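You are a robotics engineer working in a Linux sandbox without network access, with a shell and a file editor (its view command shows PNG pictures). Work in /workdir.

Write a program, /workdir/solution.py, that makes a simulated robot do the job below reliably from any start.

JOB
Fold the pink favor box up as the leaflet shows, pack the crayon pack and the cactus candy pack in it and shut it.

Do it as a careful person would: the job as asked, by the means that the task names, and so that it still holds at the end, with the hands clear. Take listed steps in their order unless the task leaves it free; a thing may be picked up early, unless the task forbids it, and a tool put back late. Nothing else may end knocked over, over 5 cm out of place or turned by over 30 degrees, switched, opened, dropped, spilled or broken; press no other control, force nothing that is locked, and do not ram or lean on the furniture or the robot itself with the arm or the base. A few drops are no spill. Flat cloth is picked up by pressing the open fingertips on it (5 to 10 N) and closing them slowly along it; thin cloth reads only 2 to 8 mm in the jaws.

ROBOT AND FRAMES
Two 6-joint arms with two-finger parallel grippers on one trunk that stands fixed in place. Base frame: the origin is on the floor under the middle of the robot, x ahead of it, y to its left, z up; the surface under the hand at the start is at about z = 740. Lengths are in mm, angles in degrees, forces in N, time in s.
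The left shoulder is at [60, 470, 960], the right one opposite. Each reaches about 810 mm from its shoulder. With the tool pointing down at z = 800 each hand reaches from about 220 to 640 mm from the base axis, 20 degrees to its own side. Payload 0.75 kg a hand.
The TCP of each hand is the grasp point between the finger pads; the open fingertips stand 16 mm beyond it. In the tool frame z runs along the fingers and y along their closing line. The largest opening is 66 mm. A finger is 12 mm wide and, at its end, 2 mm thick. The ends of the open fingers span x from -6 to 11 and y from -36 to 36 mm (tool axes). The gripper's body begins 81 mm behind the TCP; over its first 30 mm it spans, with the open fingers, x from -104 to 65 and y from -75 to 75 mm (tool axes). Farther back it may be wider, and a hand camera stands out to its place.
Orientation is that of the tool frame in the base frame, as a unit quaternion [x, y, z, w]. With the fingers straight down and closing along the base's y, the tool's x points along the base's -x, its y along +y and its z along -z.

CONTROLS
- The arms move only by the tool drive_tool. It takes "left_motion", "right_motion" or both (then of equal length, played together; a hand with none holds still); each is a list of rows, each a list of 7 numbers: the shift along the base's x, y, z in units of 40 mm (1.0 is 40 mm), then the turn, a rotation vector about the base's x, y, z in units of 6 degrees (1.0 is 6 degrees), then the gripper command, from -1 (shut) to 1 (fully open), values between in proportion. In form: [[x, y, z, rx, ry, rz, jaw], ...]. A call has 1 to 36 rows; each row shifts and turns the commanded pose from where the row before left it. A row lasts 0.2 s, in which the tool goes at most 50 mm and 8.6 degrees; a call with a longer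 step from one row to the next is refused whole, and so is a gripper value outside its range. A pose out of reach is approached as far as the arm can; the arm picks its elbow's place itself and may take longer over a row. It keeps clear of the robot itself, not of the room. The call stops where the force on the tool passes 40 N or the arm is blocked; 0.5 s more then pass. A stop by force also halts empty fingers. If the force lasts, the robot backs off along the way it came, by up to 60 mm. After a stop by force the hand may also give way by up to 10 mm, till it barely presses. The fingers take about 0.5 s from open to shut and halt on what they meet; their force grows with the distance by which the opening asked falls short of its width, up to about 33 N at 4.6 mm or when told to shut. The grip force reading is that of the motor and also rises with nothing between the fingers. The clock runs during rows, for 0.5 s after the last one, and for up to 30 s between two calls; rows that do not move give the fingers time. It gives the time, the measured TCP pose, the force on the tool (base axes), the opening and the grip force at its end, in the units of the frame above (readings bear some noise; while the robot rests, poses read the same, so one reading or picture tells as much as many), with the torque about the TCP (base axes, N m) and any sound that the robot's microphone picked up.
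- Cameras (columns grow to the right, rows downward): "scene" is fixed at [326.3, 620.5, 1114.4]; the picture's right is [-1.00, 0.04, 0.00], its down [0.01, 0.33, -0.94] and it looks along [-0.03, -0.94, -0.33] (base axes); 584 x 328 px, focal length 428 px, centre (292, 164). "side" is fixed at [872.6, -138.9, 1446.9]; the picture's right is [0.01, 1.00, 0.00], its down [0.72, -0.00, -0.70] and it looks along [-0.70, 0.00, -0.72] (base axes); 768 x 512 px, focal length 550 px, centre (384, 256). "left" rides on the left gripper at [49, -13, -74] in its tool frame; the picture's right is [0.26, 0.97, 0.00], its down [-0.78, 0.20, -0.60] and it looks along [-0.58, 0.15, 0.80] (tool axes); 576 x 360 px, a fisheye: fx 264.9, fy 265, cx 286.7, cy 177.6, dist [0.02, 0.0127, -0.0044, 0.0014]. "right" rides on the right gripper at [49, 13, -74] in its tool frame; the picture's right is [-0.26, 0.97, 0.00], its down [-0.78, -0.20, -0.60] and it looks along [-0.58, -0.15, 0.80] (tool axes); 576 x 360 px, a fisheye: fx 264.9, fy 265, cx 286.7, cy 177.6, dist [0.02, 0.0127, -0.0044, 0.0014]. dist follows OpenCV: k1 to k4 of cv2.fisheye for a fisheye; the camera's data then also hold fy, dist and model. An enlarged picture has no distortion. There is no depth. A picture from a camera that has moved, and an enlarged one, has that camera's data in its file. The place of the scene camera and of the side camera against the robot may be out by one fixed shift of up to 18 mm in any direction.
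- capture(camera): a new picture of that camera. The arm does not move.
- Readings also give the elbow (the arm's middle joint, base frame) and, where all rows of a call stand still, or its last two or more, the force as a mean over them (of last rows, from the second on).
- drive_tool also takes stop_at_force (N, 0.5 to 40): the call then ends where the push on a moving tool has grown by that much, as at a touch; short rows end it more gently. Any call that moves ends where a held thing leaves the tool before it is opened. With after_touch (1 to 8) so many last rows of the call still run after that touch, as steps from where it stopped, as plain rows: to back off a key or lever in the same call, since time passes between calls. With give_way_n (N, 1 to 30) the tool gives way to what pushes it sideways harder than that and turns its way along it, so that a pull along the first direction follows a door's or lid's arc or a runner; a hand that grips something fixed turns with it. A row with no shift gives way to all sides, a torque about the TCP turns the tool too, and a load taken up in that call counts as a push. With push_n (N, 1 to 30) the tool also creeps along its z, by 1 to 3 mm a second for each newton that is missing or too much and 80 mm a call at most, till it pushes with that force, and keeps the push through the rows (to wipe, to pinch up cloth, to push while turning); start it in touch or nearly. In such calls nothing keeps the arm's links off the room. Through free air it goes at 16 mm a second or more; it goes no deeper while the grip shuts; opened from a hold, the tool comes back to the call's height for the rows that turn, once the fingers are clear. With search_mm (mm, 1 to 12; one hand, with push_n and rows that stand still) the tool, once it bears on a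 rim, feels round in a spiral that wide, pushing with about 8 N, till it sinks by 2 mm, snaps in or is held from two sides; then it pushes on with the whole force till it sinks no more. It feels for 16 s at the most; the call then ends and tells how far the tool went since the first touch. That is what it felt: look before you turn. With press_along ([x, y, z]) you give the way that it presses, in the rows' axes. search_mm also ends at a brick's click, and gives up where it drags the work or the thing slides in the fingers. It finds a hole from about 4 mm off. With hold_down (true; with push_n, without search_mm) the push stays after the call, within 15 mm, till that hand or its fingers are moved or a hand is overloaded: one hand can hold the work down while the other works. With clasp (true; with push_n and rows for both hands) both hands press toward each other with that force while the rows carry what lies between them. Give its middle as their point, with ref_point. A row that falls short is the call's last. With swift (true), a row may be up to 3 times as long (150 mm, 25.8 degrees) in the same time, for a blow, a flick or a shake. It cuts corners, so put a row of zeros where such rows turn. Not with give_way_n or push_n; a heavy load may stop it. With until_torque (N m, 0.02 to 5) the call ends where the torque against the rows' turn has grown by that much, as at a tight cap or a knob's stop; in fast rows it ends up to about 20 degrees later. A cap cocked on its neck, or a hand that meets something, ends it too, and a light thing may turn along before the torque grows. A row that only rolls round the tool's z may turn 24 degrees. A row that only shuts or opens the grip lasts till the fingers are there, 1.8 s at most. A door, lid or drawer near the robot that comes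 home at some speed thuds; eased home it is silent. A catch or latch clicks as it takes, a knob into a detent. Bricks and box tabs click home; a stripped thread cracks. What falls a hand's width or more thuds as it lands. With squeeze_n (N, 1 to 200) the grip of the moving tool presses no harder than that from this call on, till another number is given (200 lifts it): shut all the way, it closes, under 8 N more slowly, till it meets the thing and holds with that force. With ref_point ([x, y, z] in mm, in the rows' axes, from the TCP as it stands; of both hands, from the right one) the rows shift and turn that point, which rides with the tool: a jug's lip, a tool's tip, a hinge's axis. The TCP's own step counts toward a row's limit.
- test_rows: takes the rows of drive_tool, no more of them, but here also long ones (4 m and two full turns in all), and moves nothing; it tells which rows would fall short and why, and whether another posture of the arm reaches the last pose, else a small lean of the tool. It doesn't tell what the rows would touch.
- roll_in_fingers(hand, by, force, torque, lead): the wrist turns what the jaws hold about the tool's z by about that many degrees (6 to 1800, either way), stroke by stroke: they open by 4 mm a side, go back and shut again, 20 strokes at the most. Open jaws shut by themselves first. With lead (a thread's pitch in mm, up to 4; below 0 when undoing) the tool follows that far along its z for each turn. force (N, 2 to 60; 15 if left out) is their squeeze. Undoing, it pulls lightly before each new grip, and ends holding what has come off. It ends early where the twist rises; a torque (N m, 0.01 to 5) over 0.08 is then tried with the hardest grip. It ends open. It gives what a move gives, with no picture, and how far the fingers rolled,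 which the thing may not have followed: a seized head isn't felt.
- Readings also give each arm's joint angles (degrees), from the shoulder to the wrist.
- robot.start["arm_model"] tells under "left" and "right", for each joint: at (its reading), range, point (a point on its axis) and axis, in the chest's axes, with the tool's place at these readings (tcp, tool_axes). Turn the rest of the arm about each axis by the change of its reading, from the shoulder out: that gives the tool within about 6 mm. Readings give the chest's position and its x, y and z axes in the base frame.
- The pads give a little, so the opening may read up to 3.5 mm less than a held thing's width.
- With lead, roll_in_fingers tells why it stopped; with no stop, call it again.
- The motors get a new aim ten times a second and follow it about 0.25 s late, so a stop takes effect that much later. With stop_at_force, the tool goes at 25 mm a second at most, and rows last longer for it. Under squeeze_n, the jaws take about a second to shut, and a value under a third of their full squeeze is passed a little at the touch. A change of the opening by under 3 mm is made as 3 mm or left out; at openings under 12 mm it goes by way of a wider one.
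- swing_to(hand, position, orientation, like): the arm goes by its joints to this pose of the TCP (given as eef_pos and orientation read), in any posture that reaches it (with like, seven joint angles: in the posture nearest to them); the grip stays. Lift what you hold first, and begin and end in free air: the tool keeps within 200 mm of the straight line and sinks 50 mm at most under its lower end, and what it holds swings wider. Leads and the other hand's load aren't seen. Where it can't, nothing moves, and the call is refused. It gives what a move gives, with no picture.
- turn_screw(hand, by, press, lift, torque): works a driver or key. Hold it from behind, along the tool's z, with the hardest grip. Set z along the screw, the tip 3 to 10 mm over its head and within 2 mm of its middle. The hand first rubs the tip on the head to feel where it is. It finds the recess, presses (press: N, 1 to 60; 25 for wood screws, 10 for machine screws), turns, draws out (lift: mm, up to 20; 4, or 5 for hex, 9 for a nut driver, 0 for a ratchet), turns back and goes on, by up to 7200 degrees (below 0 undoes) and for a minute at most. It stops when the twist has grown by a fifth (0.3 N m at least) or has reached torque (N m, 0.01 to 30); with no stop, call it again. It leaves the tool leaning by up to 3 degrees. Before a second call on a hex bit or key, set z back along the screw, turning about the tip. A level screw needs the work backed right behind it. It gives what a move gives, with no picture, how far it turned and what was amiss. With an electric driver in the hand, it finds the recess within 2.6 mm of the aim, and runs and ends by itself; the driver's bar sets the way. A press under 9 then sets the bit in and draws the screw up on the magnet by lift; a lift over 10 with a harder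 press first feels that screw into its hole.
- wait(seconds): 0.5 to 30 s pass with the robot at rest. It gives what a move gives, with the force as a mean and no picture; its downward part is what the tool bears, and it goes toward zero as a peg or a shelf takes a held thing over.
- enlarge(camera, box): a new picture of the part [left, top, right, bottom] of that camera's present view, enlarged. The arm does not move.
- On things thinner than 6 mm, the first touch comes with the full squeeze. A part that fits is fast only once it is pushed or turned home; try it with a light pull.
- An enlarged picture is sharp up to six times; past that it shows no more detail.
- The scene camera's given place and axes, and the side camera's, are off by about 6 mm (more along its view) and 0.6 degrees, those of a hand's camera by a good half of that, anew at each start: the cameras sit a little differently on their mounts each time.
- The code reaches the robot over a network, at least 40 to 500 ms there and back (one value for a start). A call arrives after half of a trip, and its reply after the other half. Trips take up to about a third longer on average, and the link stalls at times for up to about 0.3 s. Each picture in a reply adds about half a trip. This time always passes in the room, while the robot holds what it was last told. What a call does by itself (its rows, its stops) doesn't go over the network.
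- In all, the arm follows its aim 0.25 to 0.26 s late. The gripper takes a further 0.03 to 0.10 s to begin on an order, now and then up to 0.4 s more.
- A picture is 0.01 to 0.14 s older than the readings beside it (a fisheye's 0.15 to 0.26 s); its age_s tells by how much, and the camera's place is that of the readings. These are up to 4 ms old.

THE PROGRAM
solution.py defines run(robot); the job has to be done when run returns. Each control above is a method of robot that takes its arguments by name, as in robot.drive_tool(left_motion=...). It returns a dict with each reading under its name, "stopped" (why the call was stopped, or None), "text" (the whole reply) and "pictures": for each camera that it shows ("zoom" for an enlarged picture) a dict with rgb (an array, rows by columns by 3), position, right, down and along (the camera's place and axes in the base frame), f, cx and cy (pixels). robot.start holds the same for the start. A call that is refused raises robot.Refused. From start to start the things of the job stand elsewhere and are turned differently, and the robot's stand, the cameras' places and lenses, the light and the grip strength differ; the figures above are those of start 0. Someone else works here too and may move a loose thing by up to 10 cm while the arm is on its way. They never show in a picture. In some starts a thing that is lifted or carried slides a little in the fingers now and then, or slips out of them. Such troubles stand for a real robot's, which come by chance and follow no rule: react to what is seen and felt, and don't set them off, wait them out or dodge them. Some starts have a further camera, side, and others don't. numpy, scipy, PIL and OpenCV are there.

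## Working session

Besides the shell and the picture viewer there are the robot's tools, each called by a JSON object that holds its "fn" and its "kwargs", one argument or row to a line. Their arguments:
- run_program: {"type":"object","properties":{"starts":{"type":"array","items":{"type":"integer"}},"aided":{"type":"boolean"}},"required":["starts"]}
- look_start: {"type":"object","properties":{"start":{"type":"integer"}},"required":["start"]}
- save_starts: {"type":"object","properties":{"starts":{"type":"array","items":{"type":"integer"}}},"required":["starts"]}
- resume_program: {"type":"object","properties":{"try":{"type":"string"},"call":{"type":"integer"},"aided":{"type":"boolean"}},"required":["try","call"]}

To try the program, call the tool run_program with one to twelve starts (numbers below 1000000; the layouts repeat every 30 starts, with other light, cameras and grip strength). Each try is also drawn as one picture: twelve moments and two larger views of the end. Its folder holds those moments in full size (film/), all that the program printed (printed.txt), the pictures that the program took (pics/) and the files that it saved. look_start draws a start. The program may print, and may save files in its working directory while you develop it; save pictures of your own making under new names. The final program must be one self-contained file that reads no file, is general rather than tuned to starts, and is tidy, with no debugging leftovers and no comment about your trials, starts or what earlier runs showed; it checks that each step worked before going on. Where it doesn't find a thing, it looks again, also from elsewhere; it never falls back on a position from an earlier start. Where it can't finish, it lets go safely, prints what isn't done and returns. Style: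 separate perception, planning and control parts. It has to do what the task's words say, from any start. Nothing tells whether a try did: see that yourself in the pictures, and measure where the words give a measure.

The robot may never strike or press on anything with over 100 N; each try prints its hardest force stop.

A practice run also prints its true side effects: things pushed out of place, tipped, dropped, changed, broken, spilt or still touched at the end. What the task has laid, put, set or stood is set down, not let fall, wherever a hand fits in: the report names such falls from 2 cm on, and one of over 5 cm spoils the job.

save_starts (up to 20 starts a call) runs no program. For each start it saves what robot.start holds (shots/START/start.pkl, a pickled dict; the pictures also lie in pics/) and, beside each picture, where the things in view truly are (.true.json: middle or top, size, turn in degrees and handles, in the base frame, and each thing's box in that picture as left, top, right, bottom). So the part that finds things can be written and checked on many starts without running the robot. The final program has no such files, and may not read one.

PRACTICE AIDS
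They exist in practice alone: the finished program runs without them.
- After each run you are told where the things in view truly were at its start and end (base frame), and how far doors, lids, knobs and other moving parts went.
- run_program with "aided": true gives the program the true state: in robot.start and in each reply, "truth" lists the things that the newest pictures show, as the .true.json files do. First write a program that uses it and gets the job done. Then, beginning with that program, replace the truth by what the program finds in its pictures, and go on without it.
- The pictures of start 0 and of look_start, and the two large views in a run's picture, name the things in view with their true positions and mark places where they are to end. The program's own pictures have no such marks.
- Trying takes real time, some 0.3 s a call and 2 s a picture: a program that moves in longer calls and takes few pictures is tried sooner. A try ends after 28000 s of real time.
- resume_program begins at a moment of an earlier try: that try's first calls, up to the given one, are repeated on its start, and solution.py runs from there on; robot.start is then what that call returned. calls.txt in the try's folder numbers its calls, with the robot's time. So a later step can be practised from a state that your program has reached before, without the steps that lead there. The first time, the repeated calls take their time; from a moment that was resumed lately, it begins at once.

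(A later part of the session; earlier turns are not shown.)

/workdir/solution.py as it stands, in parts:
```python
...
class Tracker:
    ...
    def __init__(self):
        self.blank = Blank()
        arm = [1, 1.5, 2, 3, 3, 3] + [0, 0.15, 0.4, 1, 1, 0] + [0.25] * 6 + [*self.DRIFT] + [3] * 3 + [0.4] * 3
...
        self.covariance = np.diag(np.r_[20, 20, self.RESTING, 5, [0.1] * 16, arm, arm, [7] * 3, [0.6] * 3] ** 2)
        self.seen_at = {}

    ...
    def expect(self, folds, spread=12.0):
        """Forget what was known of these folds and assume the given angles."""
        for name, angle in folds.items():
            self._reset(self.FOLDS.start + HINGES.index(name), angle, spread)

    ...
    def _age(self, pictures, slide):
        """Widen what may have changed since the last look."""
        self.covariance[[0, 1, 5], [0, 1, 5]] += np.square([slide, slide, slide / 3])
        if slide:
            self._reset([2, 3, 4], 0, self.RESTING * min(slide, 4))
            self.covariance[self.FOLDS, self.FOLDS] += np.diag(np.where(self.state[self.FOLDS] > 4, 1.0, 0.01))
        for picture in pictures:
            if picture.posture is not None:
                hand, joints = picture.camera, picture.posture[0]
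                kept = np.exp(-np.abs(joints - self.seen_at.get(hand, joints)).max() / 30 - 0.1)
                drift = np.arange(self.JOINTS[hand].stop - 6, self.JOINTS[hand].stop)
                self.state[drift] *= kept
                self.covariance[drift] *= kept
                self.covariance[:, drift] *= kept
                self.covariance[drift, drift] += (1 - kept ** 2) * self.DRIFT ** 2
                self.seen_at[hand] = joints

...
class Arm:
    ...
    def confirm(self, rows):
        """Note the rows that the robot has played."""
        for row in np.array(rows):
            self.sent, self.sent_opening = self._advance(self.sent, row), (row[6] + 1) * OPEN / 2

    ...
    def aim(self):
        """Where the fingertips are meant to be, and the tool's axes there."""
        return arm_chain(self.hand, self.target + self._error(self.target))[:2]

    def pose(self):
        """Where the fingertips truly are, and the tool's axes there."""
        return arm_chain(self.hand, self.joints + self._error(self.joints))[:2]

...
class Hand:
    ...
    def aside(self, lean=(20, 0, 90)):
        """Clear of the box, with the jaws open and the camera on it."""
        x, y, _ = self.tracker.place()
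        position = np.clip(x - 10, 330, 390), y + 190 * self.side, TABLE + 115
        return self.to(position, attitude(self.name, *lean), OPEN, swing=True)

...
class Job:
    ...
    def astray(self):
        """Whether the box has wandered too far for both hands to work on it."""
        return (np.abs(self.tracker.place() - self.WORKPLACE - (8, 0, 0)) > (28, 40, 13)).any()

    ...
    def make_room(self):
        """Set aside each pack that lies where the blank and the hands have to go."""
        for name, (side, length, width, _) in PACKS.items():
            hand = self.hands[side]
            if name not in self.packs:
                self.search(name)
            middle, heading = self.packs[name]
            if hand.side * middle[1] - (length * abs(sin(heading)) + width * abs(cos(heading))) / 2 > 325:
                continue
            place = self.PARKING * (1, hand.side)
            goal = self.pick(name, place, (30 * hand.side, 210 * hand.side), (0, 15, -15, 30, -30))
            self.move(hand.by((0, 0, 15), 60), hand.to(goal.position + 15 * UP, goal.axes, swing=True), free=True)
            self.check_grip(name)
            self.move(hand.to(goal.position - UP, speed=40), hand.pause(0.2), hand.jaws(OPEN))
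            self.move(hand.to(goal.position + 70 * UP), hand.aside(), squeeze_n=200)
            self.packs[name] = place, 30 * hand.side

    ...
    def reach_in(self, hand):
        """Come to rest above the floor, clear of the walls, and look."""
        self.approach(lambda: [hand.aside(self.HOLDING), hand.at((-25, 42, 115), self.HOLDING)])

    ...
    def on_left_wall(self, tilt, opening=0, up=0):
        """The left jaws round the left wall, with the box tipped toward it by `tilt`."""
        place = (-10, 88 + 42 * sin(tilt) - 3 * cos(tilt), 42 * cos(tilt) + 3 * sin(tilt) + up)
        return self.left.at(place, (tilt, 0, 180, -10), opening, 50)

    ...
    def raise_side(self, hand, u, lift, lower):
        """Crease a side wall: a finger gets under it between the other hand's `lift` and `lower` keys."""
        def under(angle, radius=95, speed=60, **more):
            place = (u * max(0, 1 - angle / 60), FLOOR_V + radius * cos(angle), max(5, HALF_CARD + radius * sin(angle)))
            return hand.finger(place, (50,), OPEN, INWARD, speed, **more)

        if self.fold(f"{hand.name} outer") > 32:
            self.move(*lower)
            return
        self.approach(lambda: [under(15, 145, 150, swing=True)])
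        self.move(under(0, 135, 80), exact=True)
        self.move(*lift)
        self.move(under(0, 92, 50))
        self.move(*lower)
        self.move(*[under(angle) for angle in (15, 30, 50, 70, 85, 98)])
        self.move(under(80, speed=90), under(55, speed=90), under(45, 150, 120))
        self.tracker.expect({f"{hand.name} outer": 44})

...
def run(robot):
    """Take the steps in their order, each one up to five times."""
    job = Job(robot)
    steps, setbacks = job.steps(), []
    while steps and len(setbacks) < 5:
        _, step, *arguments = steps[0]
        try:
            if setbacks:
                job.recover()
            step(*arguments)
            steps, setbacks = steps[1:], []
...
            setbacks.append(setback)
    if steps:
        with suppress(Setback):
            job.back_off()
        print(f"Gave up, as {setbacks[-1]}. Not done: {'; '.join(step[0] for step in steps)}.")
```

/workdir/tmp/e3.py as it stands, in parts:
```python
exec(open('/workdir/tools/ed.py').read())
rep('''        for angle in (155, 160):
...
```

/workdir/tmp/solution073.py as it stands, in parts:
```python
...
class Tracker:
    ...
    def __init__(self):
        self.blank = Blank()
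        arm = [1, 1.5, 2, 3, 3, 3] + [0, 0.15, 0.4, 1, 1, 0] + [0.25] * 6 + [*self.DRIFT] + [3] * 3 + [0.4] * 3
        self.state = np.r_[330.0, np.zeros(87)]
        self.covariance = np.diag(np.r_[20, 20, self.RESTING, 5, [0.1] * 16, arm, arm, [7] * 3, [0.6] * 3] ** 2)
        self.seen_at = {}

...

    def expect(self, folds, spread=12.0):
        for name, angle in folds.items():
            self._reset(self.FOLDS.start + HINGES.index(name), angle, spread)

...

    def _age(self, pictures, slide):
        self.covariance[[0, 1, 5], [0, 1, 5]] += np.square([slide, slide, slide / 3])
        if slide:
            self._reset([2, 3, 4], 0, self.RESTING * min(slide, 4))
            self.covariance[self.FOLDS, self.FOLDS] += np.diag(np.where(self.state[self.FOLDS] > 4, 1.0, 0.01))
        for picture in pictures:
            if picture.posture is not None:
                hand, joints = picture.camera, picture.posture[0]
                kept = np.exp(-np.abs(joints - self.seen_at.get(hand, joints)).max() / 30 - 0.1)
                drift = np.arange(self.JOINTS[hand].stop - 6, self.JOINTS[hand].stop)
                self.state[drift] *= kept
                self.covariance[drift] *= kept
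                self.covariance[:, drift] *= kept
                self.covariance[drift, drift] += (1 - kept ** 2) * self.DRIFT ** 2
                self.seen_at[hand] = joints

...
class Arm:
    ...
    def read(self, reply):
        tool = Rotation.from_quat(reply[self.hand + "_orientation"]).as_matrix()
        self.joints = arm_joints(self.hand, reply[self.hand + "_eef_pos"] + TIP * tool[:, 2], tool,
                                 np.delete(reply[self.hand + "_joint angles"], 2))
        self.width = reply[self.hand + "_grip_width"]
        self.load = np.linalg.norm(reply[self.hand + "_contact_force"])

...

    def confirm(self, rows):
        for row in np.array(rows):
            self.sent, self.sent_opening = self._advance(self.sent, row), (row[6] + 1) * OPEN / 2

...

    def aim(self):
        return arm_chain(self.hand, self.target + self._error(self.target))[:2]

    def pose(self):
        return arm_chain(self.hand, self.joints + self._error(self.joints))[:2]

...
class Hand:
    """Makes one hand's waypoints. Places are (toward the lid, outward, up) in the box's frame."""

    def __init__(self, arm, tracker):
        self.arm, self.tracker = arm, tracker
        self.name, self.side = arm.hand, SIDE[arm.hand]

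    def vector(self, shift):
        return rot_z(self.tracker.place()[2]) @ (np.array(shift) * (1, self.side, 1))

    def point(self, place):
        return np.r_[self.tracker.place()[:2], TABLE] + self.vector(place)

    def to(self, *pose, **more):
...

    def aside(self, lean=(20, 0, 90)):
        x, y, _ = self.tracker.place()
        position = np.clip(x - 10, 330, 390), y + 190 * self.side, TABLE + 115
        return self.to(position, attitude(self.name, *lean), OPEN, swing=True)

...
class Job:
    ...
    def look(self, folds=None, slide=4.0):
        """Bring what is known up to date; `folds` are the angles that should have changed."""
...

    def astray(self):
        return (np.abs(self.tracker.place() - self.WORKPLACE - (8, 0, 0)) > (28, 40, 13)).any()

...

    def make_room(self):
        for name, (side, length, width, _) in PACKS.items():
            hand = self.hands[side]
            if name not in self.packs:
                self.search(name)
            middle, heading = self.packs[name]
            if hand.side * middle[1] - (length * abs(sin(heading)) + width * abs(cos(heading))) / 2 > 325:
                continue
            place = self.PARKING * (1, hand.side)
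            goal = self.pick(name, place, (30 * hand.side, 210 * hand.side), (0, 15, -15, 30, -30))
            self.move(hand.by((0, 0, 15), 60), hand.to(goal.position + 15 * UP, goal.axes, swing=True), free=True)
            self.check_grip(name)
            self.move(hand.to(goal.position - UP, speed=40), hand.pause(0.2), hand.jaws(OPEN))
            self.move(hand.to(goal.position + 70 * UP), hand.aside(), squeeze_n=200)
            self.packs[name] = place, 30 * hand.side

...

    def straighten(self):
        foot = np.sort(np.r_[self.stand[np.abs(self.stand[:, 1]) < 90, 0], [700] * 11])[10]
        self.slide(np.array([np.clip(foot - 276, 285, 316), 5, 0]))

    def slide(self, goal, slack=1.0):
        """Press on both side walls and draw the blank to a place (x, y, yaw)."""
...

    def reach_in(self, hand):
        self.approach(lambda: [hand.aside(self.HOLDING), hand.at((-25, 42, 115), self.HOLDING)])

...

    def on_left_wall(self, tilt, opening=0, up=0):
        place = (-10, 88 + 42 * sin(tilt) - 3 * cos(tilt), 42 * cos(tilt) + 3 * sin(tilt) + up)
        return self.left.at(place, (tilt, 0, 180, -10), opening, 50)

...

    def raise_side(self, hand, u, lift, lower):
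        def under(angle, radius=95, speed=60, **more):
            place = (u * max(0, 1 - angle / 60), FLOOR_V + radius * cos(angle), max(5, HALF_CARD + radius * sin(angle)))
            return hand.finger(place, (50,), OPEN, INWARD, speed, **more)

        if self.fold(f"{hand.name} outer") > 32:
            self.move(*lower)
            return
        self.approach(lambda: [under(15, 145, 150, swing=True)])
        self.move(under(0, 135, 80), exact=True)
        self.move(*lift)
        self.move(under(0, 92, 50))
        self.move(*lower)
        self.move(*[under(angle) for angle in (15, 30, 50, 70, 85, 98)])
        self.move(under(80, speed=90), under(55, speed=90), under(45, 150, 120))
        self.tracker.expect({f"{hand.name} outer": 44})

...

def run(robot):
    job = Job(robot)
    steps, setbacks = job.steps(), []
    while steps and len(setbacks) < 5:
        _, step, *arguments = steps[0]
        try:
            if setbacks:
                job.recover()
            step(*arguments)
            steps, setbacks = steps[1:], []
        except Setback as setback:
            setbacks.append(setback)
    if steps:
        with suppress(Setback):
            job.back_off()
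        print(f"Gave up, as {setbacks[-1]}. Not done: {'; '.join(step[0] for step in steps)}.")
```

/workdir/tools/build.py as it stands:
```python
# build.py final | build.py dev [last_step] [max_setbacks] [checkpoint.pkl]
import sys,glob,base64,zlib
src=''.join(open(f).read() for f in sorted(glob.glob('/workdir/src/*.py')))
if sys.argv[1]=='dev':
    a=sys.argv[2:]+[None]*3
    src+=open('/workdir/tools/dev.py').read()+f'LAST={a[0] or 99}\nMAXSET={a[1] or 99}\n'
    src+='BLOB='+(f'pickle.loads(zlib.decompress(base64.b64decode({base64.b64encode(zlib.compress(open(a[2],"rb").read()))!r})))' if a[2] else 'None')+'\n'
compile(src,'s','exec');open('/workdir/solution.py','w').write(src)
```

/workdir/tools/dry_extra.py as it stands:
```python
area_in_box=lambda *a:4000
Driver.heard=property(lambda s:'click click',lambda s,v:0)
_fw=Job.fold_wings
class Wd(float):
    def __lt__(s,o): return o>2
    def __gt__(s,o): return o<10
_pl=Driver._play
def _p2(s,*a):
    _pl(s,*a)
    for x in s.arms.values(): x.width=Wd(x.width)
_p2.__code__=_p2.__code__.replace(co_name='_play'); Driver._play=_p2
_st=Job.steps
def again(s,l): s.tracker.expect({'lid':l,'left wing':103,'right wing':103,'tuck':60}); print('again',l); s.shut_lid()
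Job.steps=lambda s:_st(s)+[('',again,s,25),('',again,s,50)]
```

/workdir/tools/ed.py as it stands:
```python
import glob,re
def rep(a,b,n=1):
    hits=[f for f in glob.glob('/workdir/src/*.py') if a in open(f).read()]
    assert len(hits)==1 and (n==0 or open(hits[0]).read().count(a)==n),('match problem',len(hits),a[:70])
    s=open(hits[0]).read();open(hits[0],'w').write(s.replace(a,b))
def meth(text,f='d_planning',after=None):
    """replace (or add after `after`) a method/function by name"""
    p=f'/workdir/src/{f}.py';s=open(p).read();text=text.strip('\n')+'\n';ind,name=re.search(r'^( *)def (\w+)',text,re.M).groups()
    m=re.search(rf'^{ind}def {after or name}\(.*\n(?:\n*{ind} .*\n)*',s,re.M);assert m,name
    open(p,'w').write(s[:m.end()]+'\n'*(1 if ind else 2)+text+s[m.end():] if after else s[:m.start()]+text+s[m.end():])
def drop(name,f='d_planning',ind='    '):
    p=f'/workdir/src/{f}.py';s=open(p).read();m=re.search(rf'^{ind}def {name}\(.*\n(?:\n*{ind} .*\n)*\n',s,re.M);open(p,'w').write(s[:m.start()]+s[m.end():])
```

View /workdir/tmp/v.png

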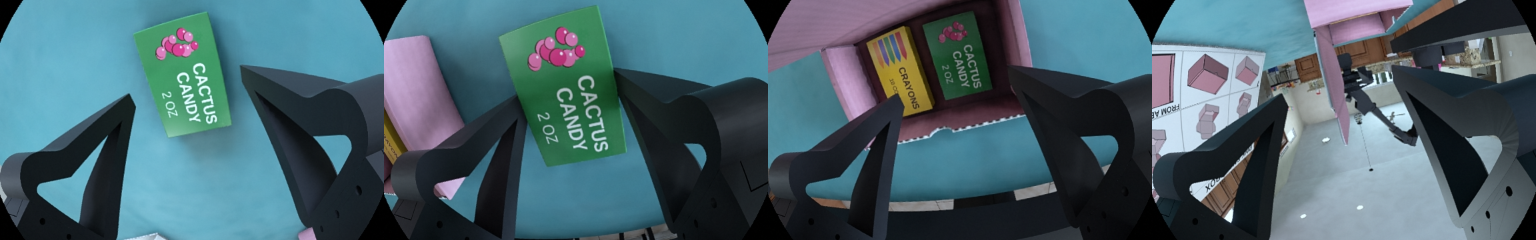

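```bash
cd /workdir && python3 - <<'E'
exec(open('tools/ed.py').read())
def doc(head,text,ind='        '):
    rep(head+'\n',head+'\n'+ind+'"""'+text+'"""\n')
rep('''    """Makes one hand's waypoints. Places are (toward the lid, outward, up) in the box's frame."""
''','''    """Makes one hand's waypoints.

    A place is (toward the lid, outward, up) in the box's frame; a lean holds the angles of `attitude`.
    """
''')
doc('    def aside(self, lean=(20, 0, 90)):','Clear of the box, with the jaws open and the camera on it.')
doc('    def astray(self):','Whether the box has wandered too far for both hands to work on it.')
doc('    def make_room(self):','Set aside each pack that lies where the blank and the hands have to go.')
rep('''    def straighten(self):
        foot = np.sort(np.r_[self.stand[np.abs(self.stand[:, 1]) < 90, 0], [700] * 11])[10]
''','''    def straighten(self):
        """Lay the blank square to the robot, with its flap short of the leaflet's stand."""
        ahead = np.sort(self.stand[np.abs(self.stand[:, 1]) < 90, 0])
        foot = ahead[10:].min(initial=np.inf)  # the nearest few points may be noise
''')
doc('    def reach_in(self, hand):','Come to rest above the floor, clear of the walls, and look.')
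doc('    def on_left_wall(self, tilt, opening=0, up=0):','The left jaws round the left wall, with the box tipped toward it by `tilt`.')
doc('    def raise_side(self, hand, u, lift, lower):','Crease a side wall: a finger gets under it between the other hand\'s `lift` and `lower` keys.')
doc('    def astride_dummy','') if False else None
doc('    def aim(self):','Where the fingertips are meant to be, and the tool\'s axes there.')
doc('    def pose(self):','Where the fingertips truly are, and the tool\'s axes there.')
doc('    def confirm(self, rows):','Note the rows that the robot has played.')
doc('    def expect(self, folds, spread=12.0):','Forget what was known of these folds and assume the given angles.')
doc('    def _age(self, pictures, slide):','Widen what may have changed since the last look.')
rep('''        except Setback as setback:
            setbacks.append(setback)
''','''        except (Setback, robot.Refused, np.linalg.LinAlgError) as setback:
            setbacks.append(setback)
''')
doc('def run(robot):','Take the steps in their order, each one up to five times.','    ')
rep('''        self.state = np.r_[330.0, np.zeros(87)]
''','''        self.state = np.r_[330.0, np.zeros(87)]  # the first views are centred within easy reach
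''')
E
awk 'length>120{print FILENAME":"FNR":"$0}' src/*.py; python3 tools/build.py final && diff tmp/solution073.py solution.py | grep '^[<>]' | grep -v '"""' ; grep -n -i "open(\|pickle\|truth\|debug\|trial \|start [0-9]\|print(" solution.py; python3 tools/dry2.py 1 13 0 2>&1 | tail -1
```

```text
<         self.state = np.r_[330.0, np.zeros(87)]
>         self.state = np.r_[330.0, np.zeros(87)]  # the first views are centred within easy reach
> 
>     A place is (toward the lid, outward, up) in the box's frame; a lean holds the angles of `attitude`.
<         foot = np.sort(np.r_[self.stand[np.abs(self.stand[:, 1]) < 90, 0], [700] * 11])[10]
>         ahead = np.sort(self.stand[np.abs(self.stand[:, 1]) < 90, 0])
>         foot = ahead[10:].min(initial=np.inf)  # the nearest few points may be noise
<         except Setback as setback:
>         except (Setback, robot.Refused, np.linalg.LinAlgError) as setback:
481:            trial = state.copy()
533:                    trial = state.copy()
1698:        print(f"Gave up, as {setbacks[-1]}. Not done: {'; '.join(step[0] for step in steps)}.")
  t 547
```

{"fn": "run_program", "kwargs": {
  "starts": [20,21,22,23,24,25,26,27,28,29]
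}}

```text
start 20: the program ran to its end; ended at 625 s after 372 calls; force stops 0; side effects: none; picture: runs/074_start20/film.png
truly, at the start (base frame, mm): pink favor box middle [249.0, -76.0, 741.0], turned -79.0 degrees; crayon pack middle [492.0, 111.0, 749.0], turned 97.0 degrees; pink favor box inside top [253.0, -75.0, 743.0], turned -79.0 degrees; cactus candy pack middle [447.0, -375.0, 750.0], turned -16.0 degrees; pink favor box right inner wall middle [284.0, -250.0, 741.0], turned to 0.0 degrees (shut 90.0, open 0.0); pink favor box right back ear middle [351.0, -167.0, 741.0], turned to 0.0 degrees (shut 90.0, open 0.0); pink favor box right wall top middle [278.0, -220.0, 741.0], turned to 0.0 degrees (shut 90.0, open 0.0); pink favor box right lid wing middle [432.0, -138.0, 741.0], turned to 0.0 degrees (shut 90.0, open 0.0); pink favor box right outer wall middle [272.0, -190.0, 741.0], turned to -0.0 degrees (shut 90.0, open 0.0); pink favor box right front ear middle [189.0, -200.0, 741.0], turned to -0.0 degrees (shut 90.0, open 0.0); favor box leaflet middle [669.0, -114.0, 873.0], turned -96.0 degrees; pink favor box back wall middle [331.0, -59.0, 741.0], turned to -0.0 degrees (shut 90.0, open 0.0); pink favor box lid middle [412.0, -43.0, 741.0], turned to -0.0 degrees (shut 90.0, open 0.0); pink favor box tuck flap middle [489.0, -28.0, 741.0], turned to -0.0 degrees (shut 90.0, open 0.0); pink favor box front wall middle [167.0, -93.0, 741.0], turned to 0.0 degrees (shut 90.0, open 0.0)
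truly, at the end (base frame, mm): pink favor box middle [377.0, -5.0, 741.0], turned -89.0 degrees; crayon pack middle [377.0, 25.0, 752.0], turned -179.0 degrees; pink favor box inside top [381.0, -5.0, 743.0], turned -89.0 degrees; cactus candy pack middle [382.0, -37.0, 753.0], turned 1.0 degrees; pink favor box right wall top middle [378.0, -90.0, 796.0], turned to 93.1 degrees (shut 90.0, open 0.0); pink favor box left wall top middle [376.0, 80.0, 797.0], turned to 87.1 degrees (shut 90.0, open 0.0); pink favor box right outer wall middle [378.0, -94.0, 769.0], turned to 89.5 degrees (shut 90.0, open 0.0); pink favor box left outer wall middle [376.0, 84.0, 769.0], turned to 89.5 degrees (shut 90.0, open 0.0); pink favor box right inner wall middle [378.0, -86.0, 769.0], turned to 86.2 degrees (shut 90.0, open 0.0); pink favor box left inner wall middle [376.0, 76.0, 770.0], turned to 92.2 degrees (shut 90.0, open 0.0); pink favor box right lid wing middle [378.0, -77.0, 775.0], turned to 103.3 degrees (shut 90.0, open 0.0); pink favor box right back ear middle [409.0, -90.0, 767.0], turned to 89.5 degrees (shut 90.0, open 0.0); pink favor box left back ear middle [407.0, 81.0, 767.0], turned to 89.5 degrees (shut 90.0, open 0.0); pink favor box left lid wing middle [376.0, 67.0, 775.0], turned to 103.3 degrees (shut 90.0, open 0.0); pink favor box lid middle [377.0, -5.0, 794.0], turned to 91.3 degrees (shut 90.0, open 0.0); pink favor box tuck flap middle [323.0, -6.0, 768.0], turned to 88.2 degrees (shut 90.0, open 0.0)
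truly, parts that move: pink favor box right inner wall turns from 90 (shut) to 0 (open) degrees: 0 at the start, -0.1 to 111.5 on the way, 86.2 at the end; pink favor box right back ear turns from 90 (shut) to 0 (open) degrees: 0 at the start, 0 to 172 on the way, 89.5 at the end; pink favor box right wall top turns from 90 (shut) to 0 (open) degrees: 0 at the start, 0 to 98.3 on the way, 93.1 at the end; pink favor box right lid wing turns from 90 (shut) to 0 (open) degrees: 0 at the start, 0 to 172 on the way, 103.3 at the end; pink favor box right outer wall turns from 90 (shut) to 0 (open) degrees: -0 at the start, -0.5 to 90.7 on the way, 89.5 at the end; pink favor box right front ear turns from 90 (shut) to 0 (open) degrees: -0 at the start, -22.9 to 172 on the way, 89.5 at the end; pink favor box back wall turns from 90 (shut) to 0 (open) degrees: -0 at the start, -0 to 92.2 on the way, 91.1 at the end; pink favor box lid turns from 90 (shut) to 0 (open) degrees: -0 at the start, -2.2 to 91.3 on the way, 91.3 at the end

start 21: the program ran to its end; ended at 782 s after 383 calls; force stops 0; side effects: none; picture: runs/074_start21/film.png
truly, at the start (base frame, mm): pink favor box middle [290.0, 96.0, 741.0], turned -89.0 degrees; crayon pack middle [328.0, 374.0, 749.0], turned -52.0 degrees; pink favor box inside top [294.0, 97.0, 743.0], turned -89.0 degrees; cactus candy pack middle [318.0, -186.0, 750.0], turned 4.0 degrees; pink favor box right back ear middle [374.0, -12.0, 741.0], turned to 0.0 degrees (shut 90.0, open 0.0); pink favor box right outer wall middle [292.0, -20.0, 741.0], turned to -0.0 degrees (shut 90.0, open 0.0); pink favor box right wall top middle [292.0, -50.0, 741.0], turned to 0.0 degrees (shut 90.0, open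 0.0); pink favor box right inner wall middle [293.0, -81.0, 741.0], turned to 0.0 degrees (shut 90.0, open 0.0); pink favor box right lid wing middle [459.0, 2.0, 741.0], turned to 0.0 degrees (shut 90.0, open 0.0); pink favor box back wall middle [374.0, 98.0, 741.0], turned to -0.0 degrees (shut 90.0, open 0.0); pink favor box right front ear middle [209.0, -15.0, 741.0], turned to -0.0 degrees (shut 90.0, open 0.0); pink favor box lid middle [456.0, 99.0, 741.0], turned to -0.0 degrees (shut 90.0, open 0.0); pink favor box front wall middle [206.0, 95.0, 741.0], turned to 0.0 degrees (shut 90.0, open 0.0); pink favor box left inner wall middle [286.0, 274.0, 741.0], turned to 0.0 degrees (shut 90.0, open 0.0); pink favor box tuck flap middle [535.0, 101.0, 741.0], turned to -0.0 degrees (shut 90.0, open 0.0); pink favor box left back ear middle [370.0, 208.0, 741.0], turned to 0.0 degrees (shut 90.0, open 0.0)
truly, at the end (base frame, mm): pink favor box middle [370.0, -7.0, 741.0], turned -92.0 degrees; crayon pack middle [372.0, 24.0, 752.0], turned -3.0 degrees; pink favor box inside top [374.0, -7.0, 743.0], turned -92.0 degrees; cactus candy pack middle [371.0, -37.0, 753.0], turned -2.0 degrees; pink favor box right wall top middle [368.0, -92.0, 796.0], turned to 93.5 degrees (shut 90.0, open 0.0); pink favor box left wall top middle [373.0, 78.0, 796.0], turned to 92.5 degrees (shut 90.0, open 0.0); pink favor box right outer wall middle [368.0, -96.0, 769.0], turned to 89.5 degrees (shut 90.0, open 0.0); pink favor box left outer wall middle [373.0, 81.0, 769.0], turned to 89.5 degrees (shut 90.0, open 0.0); pink favor box right front ear middle [336.0, -91.0, 768.0], turned to 89.5 degrees (shut 90.0, open 0.0); pink favor box right inner wall middle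 [368.0, -88.0, 769.0], turned to 85.7 degrees (shut 90.0, open 0.0); pink favor box left front ear middle [341.0, 79.0, 768.0], turned to 89.5 degrees (shut 90.0, open 0.0); pink favor box right back ear middle [399.0, -93.0, 767.0], turned to 89.5 degrees (shut 90.0, open 0.0); pink favor box right lid wing middle [368.0, -79.0, 775.0], turned to 103.3 degrees (shut 90.0, open 0.0); pink favor box left inner wall middle [372.0, 74.0, 769.0], turned to 86.7 degrees (shut 90.0, open 0.0); pink favor box left lid wing middle [372.0, 65.0, 775.0], turned to 103.3 degrees (shut 90.0, open 0.0); pink favor box left back ear middle [404.0, 77.0, 767.0], turned to 89.5 degrees (shut 90.0, open 0.0)
truly, parts that move: pink favor box right back ear turns from 90 (shut) to 0 (open) degrees: 0 at the start, 0 to 172 on the way, 89.5 at the end; pink favor box right outer wall turns from 90 (shut) to 0 (open) degrees: -0 at the start, -0 to 90.8 on the way, 89.5 at the end; pink favor box right wall top turns from 90 (shut) to 0 (open) degrees: 0 at the start, 0 to 98.6 on the way, 93.5 at the end; pink favor box right inner wall turns from 90 (shut) to 0 (open) degrees: 0 at the start, 0 to 111.4 on the way, 85.7 at the end; pink favor box right lid wing turns from 90 (shut) to 0 (open) degrees: 0 at the start, 0 to 172 on the way, 103.3 at the end; pink favor box back wall turns from 90 (shut) to 0 (open) degrees: -0 at the start, -0 to 94.7 on the way, 91.2 at the end; pink favor box right front ear turns from 90 (shut) to 0 (open) degrees: -0 at the start, -27.5 to 172 on the way, 89.5 at the end; pink favor box lid turns from 90 (shut) to 0 (open) degrees: -0 at the start, -2.1 to 91.3 on the way, 91.3 at the end

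start 22: the program ran to its end; ended at 793 s after 406 calls; force stops 0; side effects: none; picture: runs/074_start22/film.png
truly, at the start (base frame, mm): pink favor box middle [363.0, -16.0, 741.0], turned -85.0 degrees; crayon pack middle [312.0, 242.0, 749.0], turned -10.0 degrees; pink favor box inside top [367.0, -16.0, 743.0], turned -85.0 degrees; cactus candy pack middle [339.0, -510.0, 750.0], turned -4.0 degrees; pink favor box left outer wall middle [352.0, 99.0, 741.0], turned to -0.0 degrees (shut 90.0, open 0.0); pink favor box left wall top middle [349.0, 130.0, 741.0], turned to 0.0 degrees (shut 90.0, open 0.0); pink favor box left front ear middle [270.0, 85.0, 741.0], turned to -0.0 degrees (shut 90.0, open 0.0); pink favor box front wall middle [279.0, -24.0, 741.0], turned to 0.0 degrees (shut 90.0, open 0.0); pink favor box left back ear middle [435.0, 101.0, 741.0], turned to 0.0 degrees (shut 90.0, open 0.0); pink favor box back wall middle [446.0, -8.0, 741.0], turned to -0.0 degrees (shut 90.0, open 0.0); pink favor box left inner wall middle [346.0, 160.0, 741.0], turned to 0.0 degrees (shut 90.0, open 0.0); pink favor box right inner wall middle [379.0, -193.0, 741.0], turned to 0.0 degrees (shut 90.0, open 0.0); pink favor box right wall top middle [376.0, -163.0, 741.0], turned to 0.0 degrees (shut 90.0, open 0.0); pink favor box right outer wall middle [373.0, -132.0, 741.0], turned to -0.0 degrees (shut 90.0, open 0.0); pink favor box right front ear middle [290.0, -133.0, 741.0], turned to -0.0 degrees (shut 90.0, open 0.0); pink favor box left lid wing middle [521.0, 96.0, 741.0], turned to 0.0 degrees (shut 90.0, open 0.0)
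truly, at the end (base frame, mm): pink favor box middle [381.0, -9.0, 741.0], turned -82.0 degrees; crayon pack middle [375.0, 26.0, 752.0], turned 8.0 degrees; pink favor box inside top [385.0, -8.0, 743.0], turned -82.0 degrees; cactus candy pack middle [386.0, -39.0, 753.0], turned -173.0 degrees; pink favor box right wall top middle [393.0, -93.0, 796.0], turned to 93.5 degrees (shut 90.0, open 0.0); pink favor box left wall top middle [368.0, 76.0, 796.0], turned to 91.1 degrees (shut 90.0, open 0.0); pink favor box right front ear middle [361.0, -98.0, 768.0], turned to 89.5 degrees (shut 90.0, open 0.0); pink favor box right outer wall middle [393.0, -96.0, 769.0], turned to 89.5 degrees (shut 90.0, open 0.0); pink favor box left outer wall middle [368.0, 79.0, 769.0], turned to 89.5 degrees (shut 90.0, open 0.0); pink favor box right inner wall middle [392.0, -89.0, 769.0], turned to 85.7 degrees (shut 90.0, open 0.0); pink favor box right lid wing middle [391.0, -80.0, 775.0], turned to 103.3 degrees (shut 90.0, open 0.0); pink favor box left back ear middle [399.0, 80.0, 767.0], turned to 89.5 degrees (shut 90.0, open 0.0); pink favor box left inner wall middle [369.0, 72.0, 769.0], turned to 88.1 degrees (shut 90.0, open 0.0); pink favor box right back ear middle [423.0, -89.0, 767.0], turned to 89.5 degrees (shut 90.0, open 0.0); pink favor box left lid wing middle [370.0, 63.0, 775.0], turned to 103.3 degrees (shut 90.0, open 0.0); pink favor box left front ear middle [337.0, 71.0, 768.0], turned to 89.5 degrees (shut 90.0, open 0.0)
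truly, parts that move: pink favor box left outer wall turns from 90 (shut) to 0 (open) degrees: -0 at the start, -0 to 90.6 on the way, 89.5 at the end; pink favor box left wall top turns from 90 (shut) to 0 (open) degrees: 0 at the start, 0 to 97.9 on the way, 91.1 at the end; pink favor box left front ear turns from 90 (shut) to 0 (open) degrees: -0 at the start, -27.9 to 172 on the way, 89.5 at the end; pink favor box front wall turns from 90 (shut) to 0 (open) degrees: 0 at the start, 0 to 146.9 on the way, 89.2 at the end; pink favor box left back ear turns from 90 (shut) to 0 (open) degrees: 0 at the start, 0 to 172 on the way, 89.5 at the end; pink favor box back wall turns from 90 (shut) to 0 (open) degrees: -0 at the start, -0 to 93.5 on the way, 91.3 at the end; pink favor box left inner wall turns from 90 (shut) to 0 (open) degrees: 0 at the start, 0 to 110.4 on the way, 88.1 at the end; pink favor box right inner wall turns from 90 (shut) to 0 (open) degrees: 0 at the start, 0 to 111 on the way, 85.7 at the end

start 23: the program ran to its end; ended at 653 s after 376 calls; force stops 0; side effects: none; picture: runs/074_start23/film.png
truly, at the start (base frame, mm): pink favor box middle [336.0, 76.0, 741.0], turned -75.0 degrees; crayon pack middle [544.0, 397.0, 749.0], turned -135.0 degrees; pink favor box inside top [340.0, 77.0, 743.0], turned -75.0 degrees; cactus candy pack middle [347.0, -194.0, 750.0], turned -178.0 degrees; pink favor box right inner wall middle [382.0, -95.0, 741.0], turned to 0.0 degrees (shut 90.0, open 0.0); pink favor box right wall top middle [374.0, -66.0, 741.0], turned to 0.0 degrees (shut 90.0, open 0.0); pink favor box right outer wall middle [366.0, -36.0, 741.0], turned to -0.0 degrees (shut 90.0,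 open 0.0); pink favor box right front ear middle [285.0, -52.0, 741.0], turned to -0.0 degrees (shut 90.0, open 0.0); pink favor box right back ear middle [445.0, -9.0, 741.0], turned to 0.0 degrees (shut 90.0, open 0.0); pink favor box front wall middle [255.0, 54.0, 741.0], turned to 0.0 degrees (shut 90.0, open 0.0); pink favor box left back ear middle [387.0, 203.0, 741.0], turned to 0.0 degrees (shut 90.0, open 0.0); pink favor box back wall middle [417.0, 98.0, 741.0], turned to -0.0 degrees (shut 90.0, open 0.0); pink favor box left outer wall middle [306.0, 188.0, 741.0], turned to -0.0 degrees (shut 90.0, open 0.0); pink favor box left wall top middle [298.0, 217.0, 741.0], turned to 0.0 degrees (shut 90.0, open 0.0); pink favor box left inner wall middle [290.0, 247.0, 741.0], turned to 0.0 degrees (shut 90.0, open 0.0); pink favor box right lid wing middle [523.0, 26.0, 741.0], turned to 0.0 degrees (shut 90.0, open 0.0)
truly, at the end (base frame, mm): pink favor box middle [381.0, -3.0, 741.0], turned -88.0 degrees; crayon pack middle [383.0, 29.0, 752.0], turned -179.0 degrees; pink favor box inside top [385.0, -3.0, 743.0], turned -88.0 degrees; cactus candy pack middle [380.0, -32.0, 753.0], turned -179.0 degrees; pink favor box right wall top middle [383.0, -88.0, 796.0], turned to 93.0 degrees (shut 90.0, open 0.0); pink favor box left wall top middle [378.0, 82.0, 796.0], turned to 92.6 degrees (shut 90.0, open 0.0); pink favor box right outer wall middle [383.0, -92.0, 769.0], turned to 89.5 degrees (shut 90.0, open 0.0); pink favor box left outer wall middle [378.0, 85.0, 769.0], turned to 89.5 degrees (shut 90.0, open 0.0); pink favor box right front ear middle [351.0, -89.0, 768.0], turned to 89.5 degrees (shut 90.0, open 0.0); pink favor box right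 inner wall middle [383.0, -84.0, 769.0], turned to 86.2 degrees (shut 90.0, open 0.0); pink favor box left inner wall middle [378.0, 78.0, 769.0], turned to 86.7 degrees (shut 90.0, open 0.0); pink favor box left front ear middle [346.0, 81.0, 768.0], turned to 89.5 degrees (shut 90.0, open 0.0); pink favor box right lid wing middle [383.0, -75.0, 775.0], turned to 103.3 degrees (shut 90.0, open 0.0); pink favor box left back ear middle [409.0, 83.0, 767.0], turned to 89.5 degrees (shut 90.0, open 0.0); pink favor box right back ear middle [414.0, -87.0, 767.0], turned to 89.5 degrees (shut 90.0, open 0.0); pink favor box left lid wing middle [379.0, 69.0, 775.0], turned to 103.3 degrees (shut 90.0, open 0.0)
truly, parts that move: pink favor box right inner wall turns from 90 (shut) to 0 (open) degrees: 0 at the start, 0 to 110.8 on the way, 86.2 at the end; pink favor box right wall top turns from 90 (shut) to 0 (open) degrees: 0 at the start, 0 to 98.7 on the way, 93 at the end; pink favor box right outer wall turns from 90 (shut) to 0 (open) degrees: -0 at the start, -0 to 90.8 on the way, 89.5 at the end; pink favor box right front ear turns from 90 (shut) to 0 (open) degrees: -0 at the start, -45.4 to 172 on the way, 89.5 at the end; pink favor box right back ear turns from 90 (shut) to 0 (open) degrees: 0 at the start, 0 to 172 on the way, 89.5 at the end; pink favor box front wall turns from 90 (shut) to 0 (open) degrees: 0 at the start, 0 to 151.1 on the way, 89.2 at the end; pink favor box left back ear turns from 90 (shut) to 0 (open) degrees: 0 at the start, 0 to 172 on the way, 89.5 at the end; pink favor box back wall turns from 90 (shut) to 0 (open) degrees: -0 at the start, -0 to 94.2 on the way, 91.2 at the end

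start 24: the program ran to its end; ended at 608 s after 386 calls; force stops 0; side effects: none; picture: runs/074_start24/film.png
truly, at the start (base frame, mm): pink favor box middle [339.0, -63.0, 741.0], turned -66.0 degrees; crayon pack middle [383.0, 141.0, 749.0], turned 19.0 degrees; pink favor box inside top [343.0, -61.0, 743.0], turned -66.0 degrees; cactus candy pack middle [452.0, -317.0, 750.0], turned 180.0 degrees; pink favor box left back ear middle [371.0, 71.0, 741.0], turned to 0.0 degrees (shut 90.0, open 0.0); pink favor box left outer wall middle [293.0, 43.0, 741.0], turned to -0.0 degrees (shut 90.0, open 0.0); pink favor box left wall top middle [280.0, 71.0, 741.0], turned to 0.0 degrees (shut 90.0, open 0.0); pink favor box back wall middle [416.0, -29.0, 741.0], turned to -0.0 degrees (shut 90.0, open 0.0); pink favor box left inner wall middle [268.0, 99.0, 741.0], turned to 0.0 degrees (shut 90.0, open 0.0); pink favor box left lid wing middle [454.0, 94.0, 741.0], turned to 0.0 degrees (shut 90.0, open 0.0); pink favor box lid middle [492.0, 4.0, 741.0], turned to -0.0 degrees (shut 90.0, open 0.0); pink favor box left front ear middle [219.0, 4.0, 741.0], turned to -0.0 degrees (shut 90.0, open 0.0); pink favor box right wall top middle [399.0, -197.0, 741.0], turned to 0.0 degrees (shut 90.0, open 0.0); pink favor box right outer wall middle [386.0, -169.0, 741.0], turned to -0.0 degrees (shut 90.0, open 0.0); pink favor box right inner wall middle [411.0, -225.0, 741.0], turned to 0.0 degrees (shut 90.0, open 0.0); pink favor box right front ear middle [308.0, -197.0, 741.0], turned to -0.0 degrees (shut 90.0, open 0.0)
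truly, at the end (base frame, mm): pink favor box middle [383.0, -5.0, 741.0], turned -88.0 degrees; crayon pack middle [384.0, 28.0, 752.0], turned 2.0 degrees; pink favor box inside top [387.0, -5.0, 743.0], turned -88.0 degrees; cactus candy pack middle [387.0, -34.0, 753.0], turned -178.0 degrees; pink favor box right wall top middle [386.0, -91.0, 796.0], turned to 92.9 degrees (shut 90.0, open 0.0); pink favor box left wall top middle [380.0, 80.0, 796.0], turned to 92.2 degrees (shut 90.0, open 0.0); pink favor box right outer wall middle [387.0, -94.0, 769.0], turned to 89.5 degrees (shut 90.0, open 0.0); pink favor box right front ear middle [354.0, -92.0, 768.0], turned to 89.5 degrees (shut 90.0, open 0.0); pink favor box left outer wall middle [380.0, 83.0, 769.0], turned to 89.5 degrees (shut 90.0, open 0.0); pink favor box right inner wall middle [386.0, -87.0, 769.0], turned to 86.3 degrees (shut 90.0, open 0.0); pink favor box left inner wall middle [380.0, 76.0, 769.0], turned to 87.1 degrees (shut 90.0, open 0.0); pink favor box right lid wing middle [386.0, -78.0, 775.0], turned to 103.3 degrees (shut 90.0, open 0.0); pink favor box left front ear middle [348.0, 78.0, 768.0], turned to 89.5 degrees (shut 90.0, open 0.0); pink favor box left back ear middle [411.0, 81.0, 767.0], turned to 89.5 degrees (shut 90.0, open 0.0); pink favor box right back ear middle [418.0, -89.0, 767.0], turned to 89.5 degrees (shut 90.0, open 0.0); pink favor box left lid wing middle [381.0, 67.0, 775.0], turned to 103.3 degrees (shut 90.0, open 0.0)
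truly, parts that move: pink favor box left back ear turns from 90 (shut) to 0 (open) degrees: 0 at the start, 0 to 172 on the way, 89.5 at the end; pink favor box left outer wall turns from 90 (shut) to 0 (open) degrees: -0 at the start, -0 to 90.5 on the way, 89.5 at the end; pink favor box left wall top turns from 90 (shut) to 0 (open) degrees: 0 at the start, 0 to 98 on the way, 92.2 at the end; pink favor box back wall turns from 90 (shut) to 0 (open) degrees: -0 at the start, -0 to 96.1 on the way, 91.2 at the end; pink favor box left inner wall turns from 90 (shut) to 0 (open) degrees: 0 at the start, 0 to 104.1 on the way, 87.1 at the end; pink favor box left lid wing turns from 90 (shut) to 0 (open) degrees: 0 at the start, 0 to 172 on the way, 103.3 at the end; pink favor box lid turns from 90 (shut) to 0 (open) degrees: -0 at the start, -1.7 to 91.3 on the way, 91.3 at the end; pink favor box left front ear turns from 90 (shut) to 0 (open) degrees: -0 at the start, -24.6 to 172 on the way, 89.5 at the end

start 25: the program ran to its end; ended at 643 s after 379 calls; force stops 0; side effects: none; picture: runs/074_start25/film.png
truly, at the start (base frame, mm): pink favor box middle [362.0, -108.0, 741.0], turned -120.0 degrees; crayon pack middle [373.0, 194.0, 749.0], turned -150.0 degrees; pink favor box inside top [366.0, -110.0, 743.0], turned -120.0 degrees; cactus candy pack middle [315.0, -571.0, 750.0], turned -165.0 degrees; pink favor box left front ear middle [346.0, 29.0, 741.0], turned to -0.0 degrees (shut 90.0, open 0.0); pink favor box front wall middle [290.0, -65.0, 741.0], turned to 0.0 degrees (shut 90.0, open 0.0); pink favor box left outer wall middle [421.0, -8.0, 741.0], turned to -0.0 degrees (shut 90.0, open 0.0);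 pink favor box left wall top middle [437.0, 19.0, 741.0], turned to 0.0 degrees (shut 90.0, open 0.0); pink favor box left inner wall middle [452.0, 45.0, 741.0], turned to 0.0 degrees (shut 90.0, open 0.0); pink favor box right front ear middle [235.0, -160.0, 741.0], turned to -0.0 degrees (shut 90.0, open 0.0); pink favor box left back ear middle [489.0, -55.0, 741.0], turned to 0.0 degrees (shut 90.0, open 0.0); pink favor box right outer wall middle [304.0, -208.0, 741.0], turned to -0.0 degrees (shut 90.0, open 0.0); pink favor box back wall middle [435.0, -150.0, 741.0], turned to -0.0 degrees (shut 90.0, open 0.0); pink favor box right back ear middle [378.0, -244.0, 741.0], turned to 0.0 degrees (shut 90.0, open 0.0); pink favor box right inner wall middle [273.0, -260.0, 741.0], turned to 0.0 degrees (shut 90.0, open 0.0); pink favor box right wall top middle [288.0, -234.0, 741.0], turned to 0.0 degrees (shut 90.0, open 0.0)
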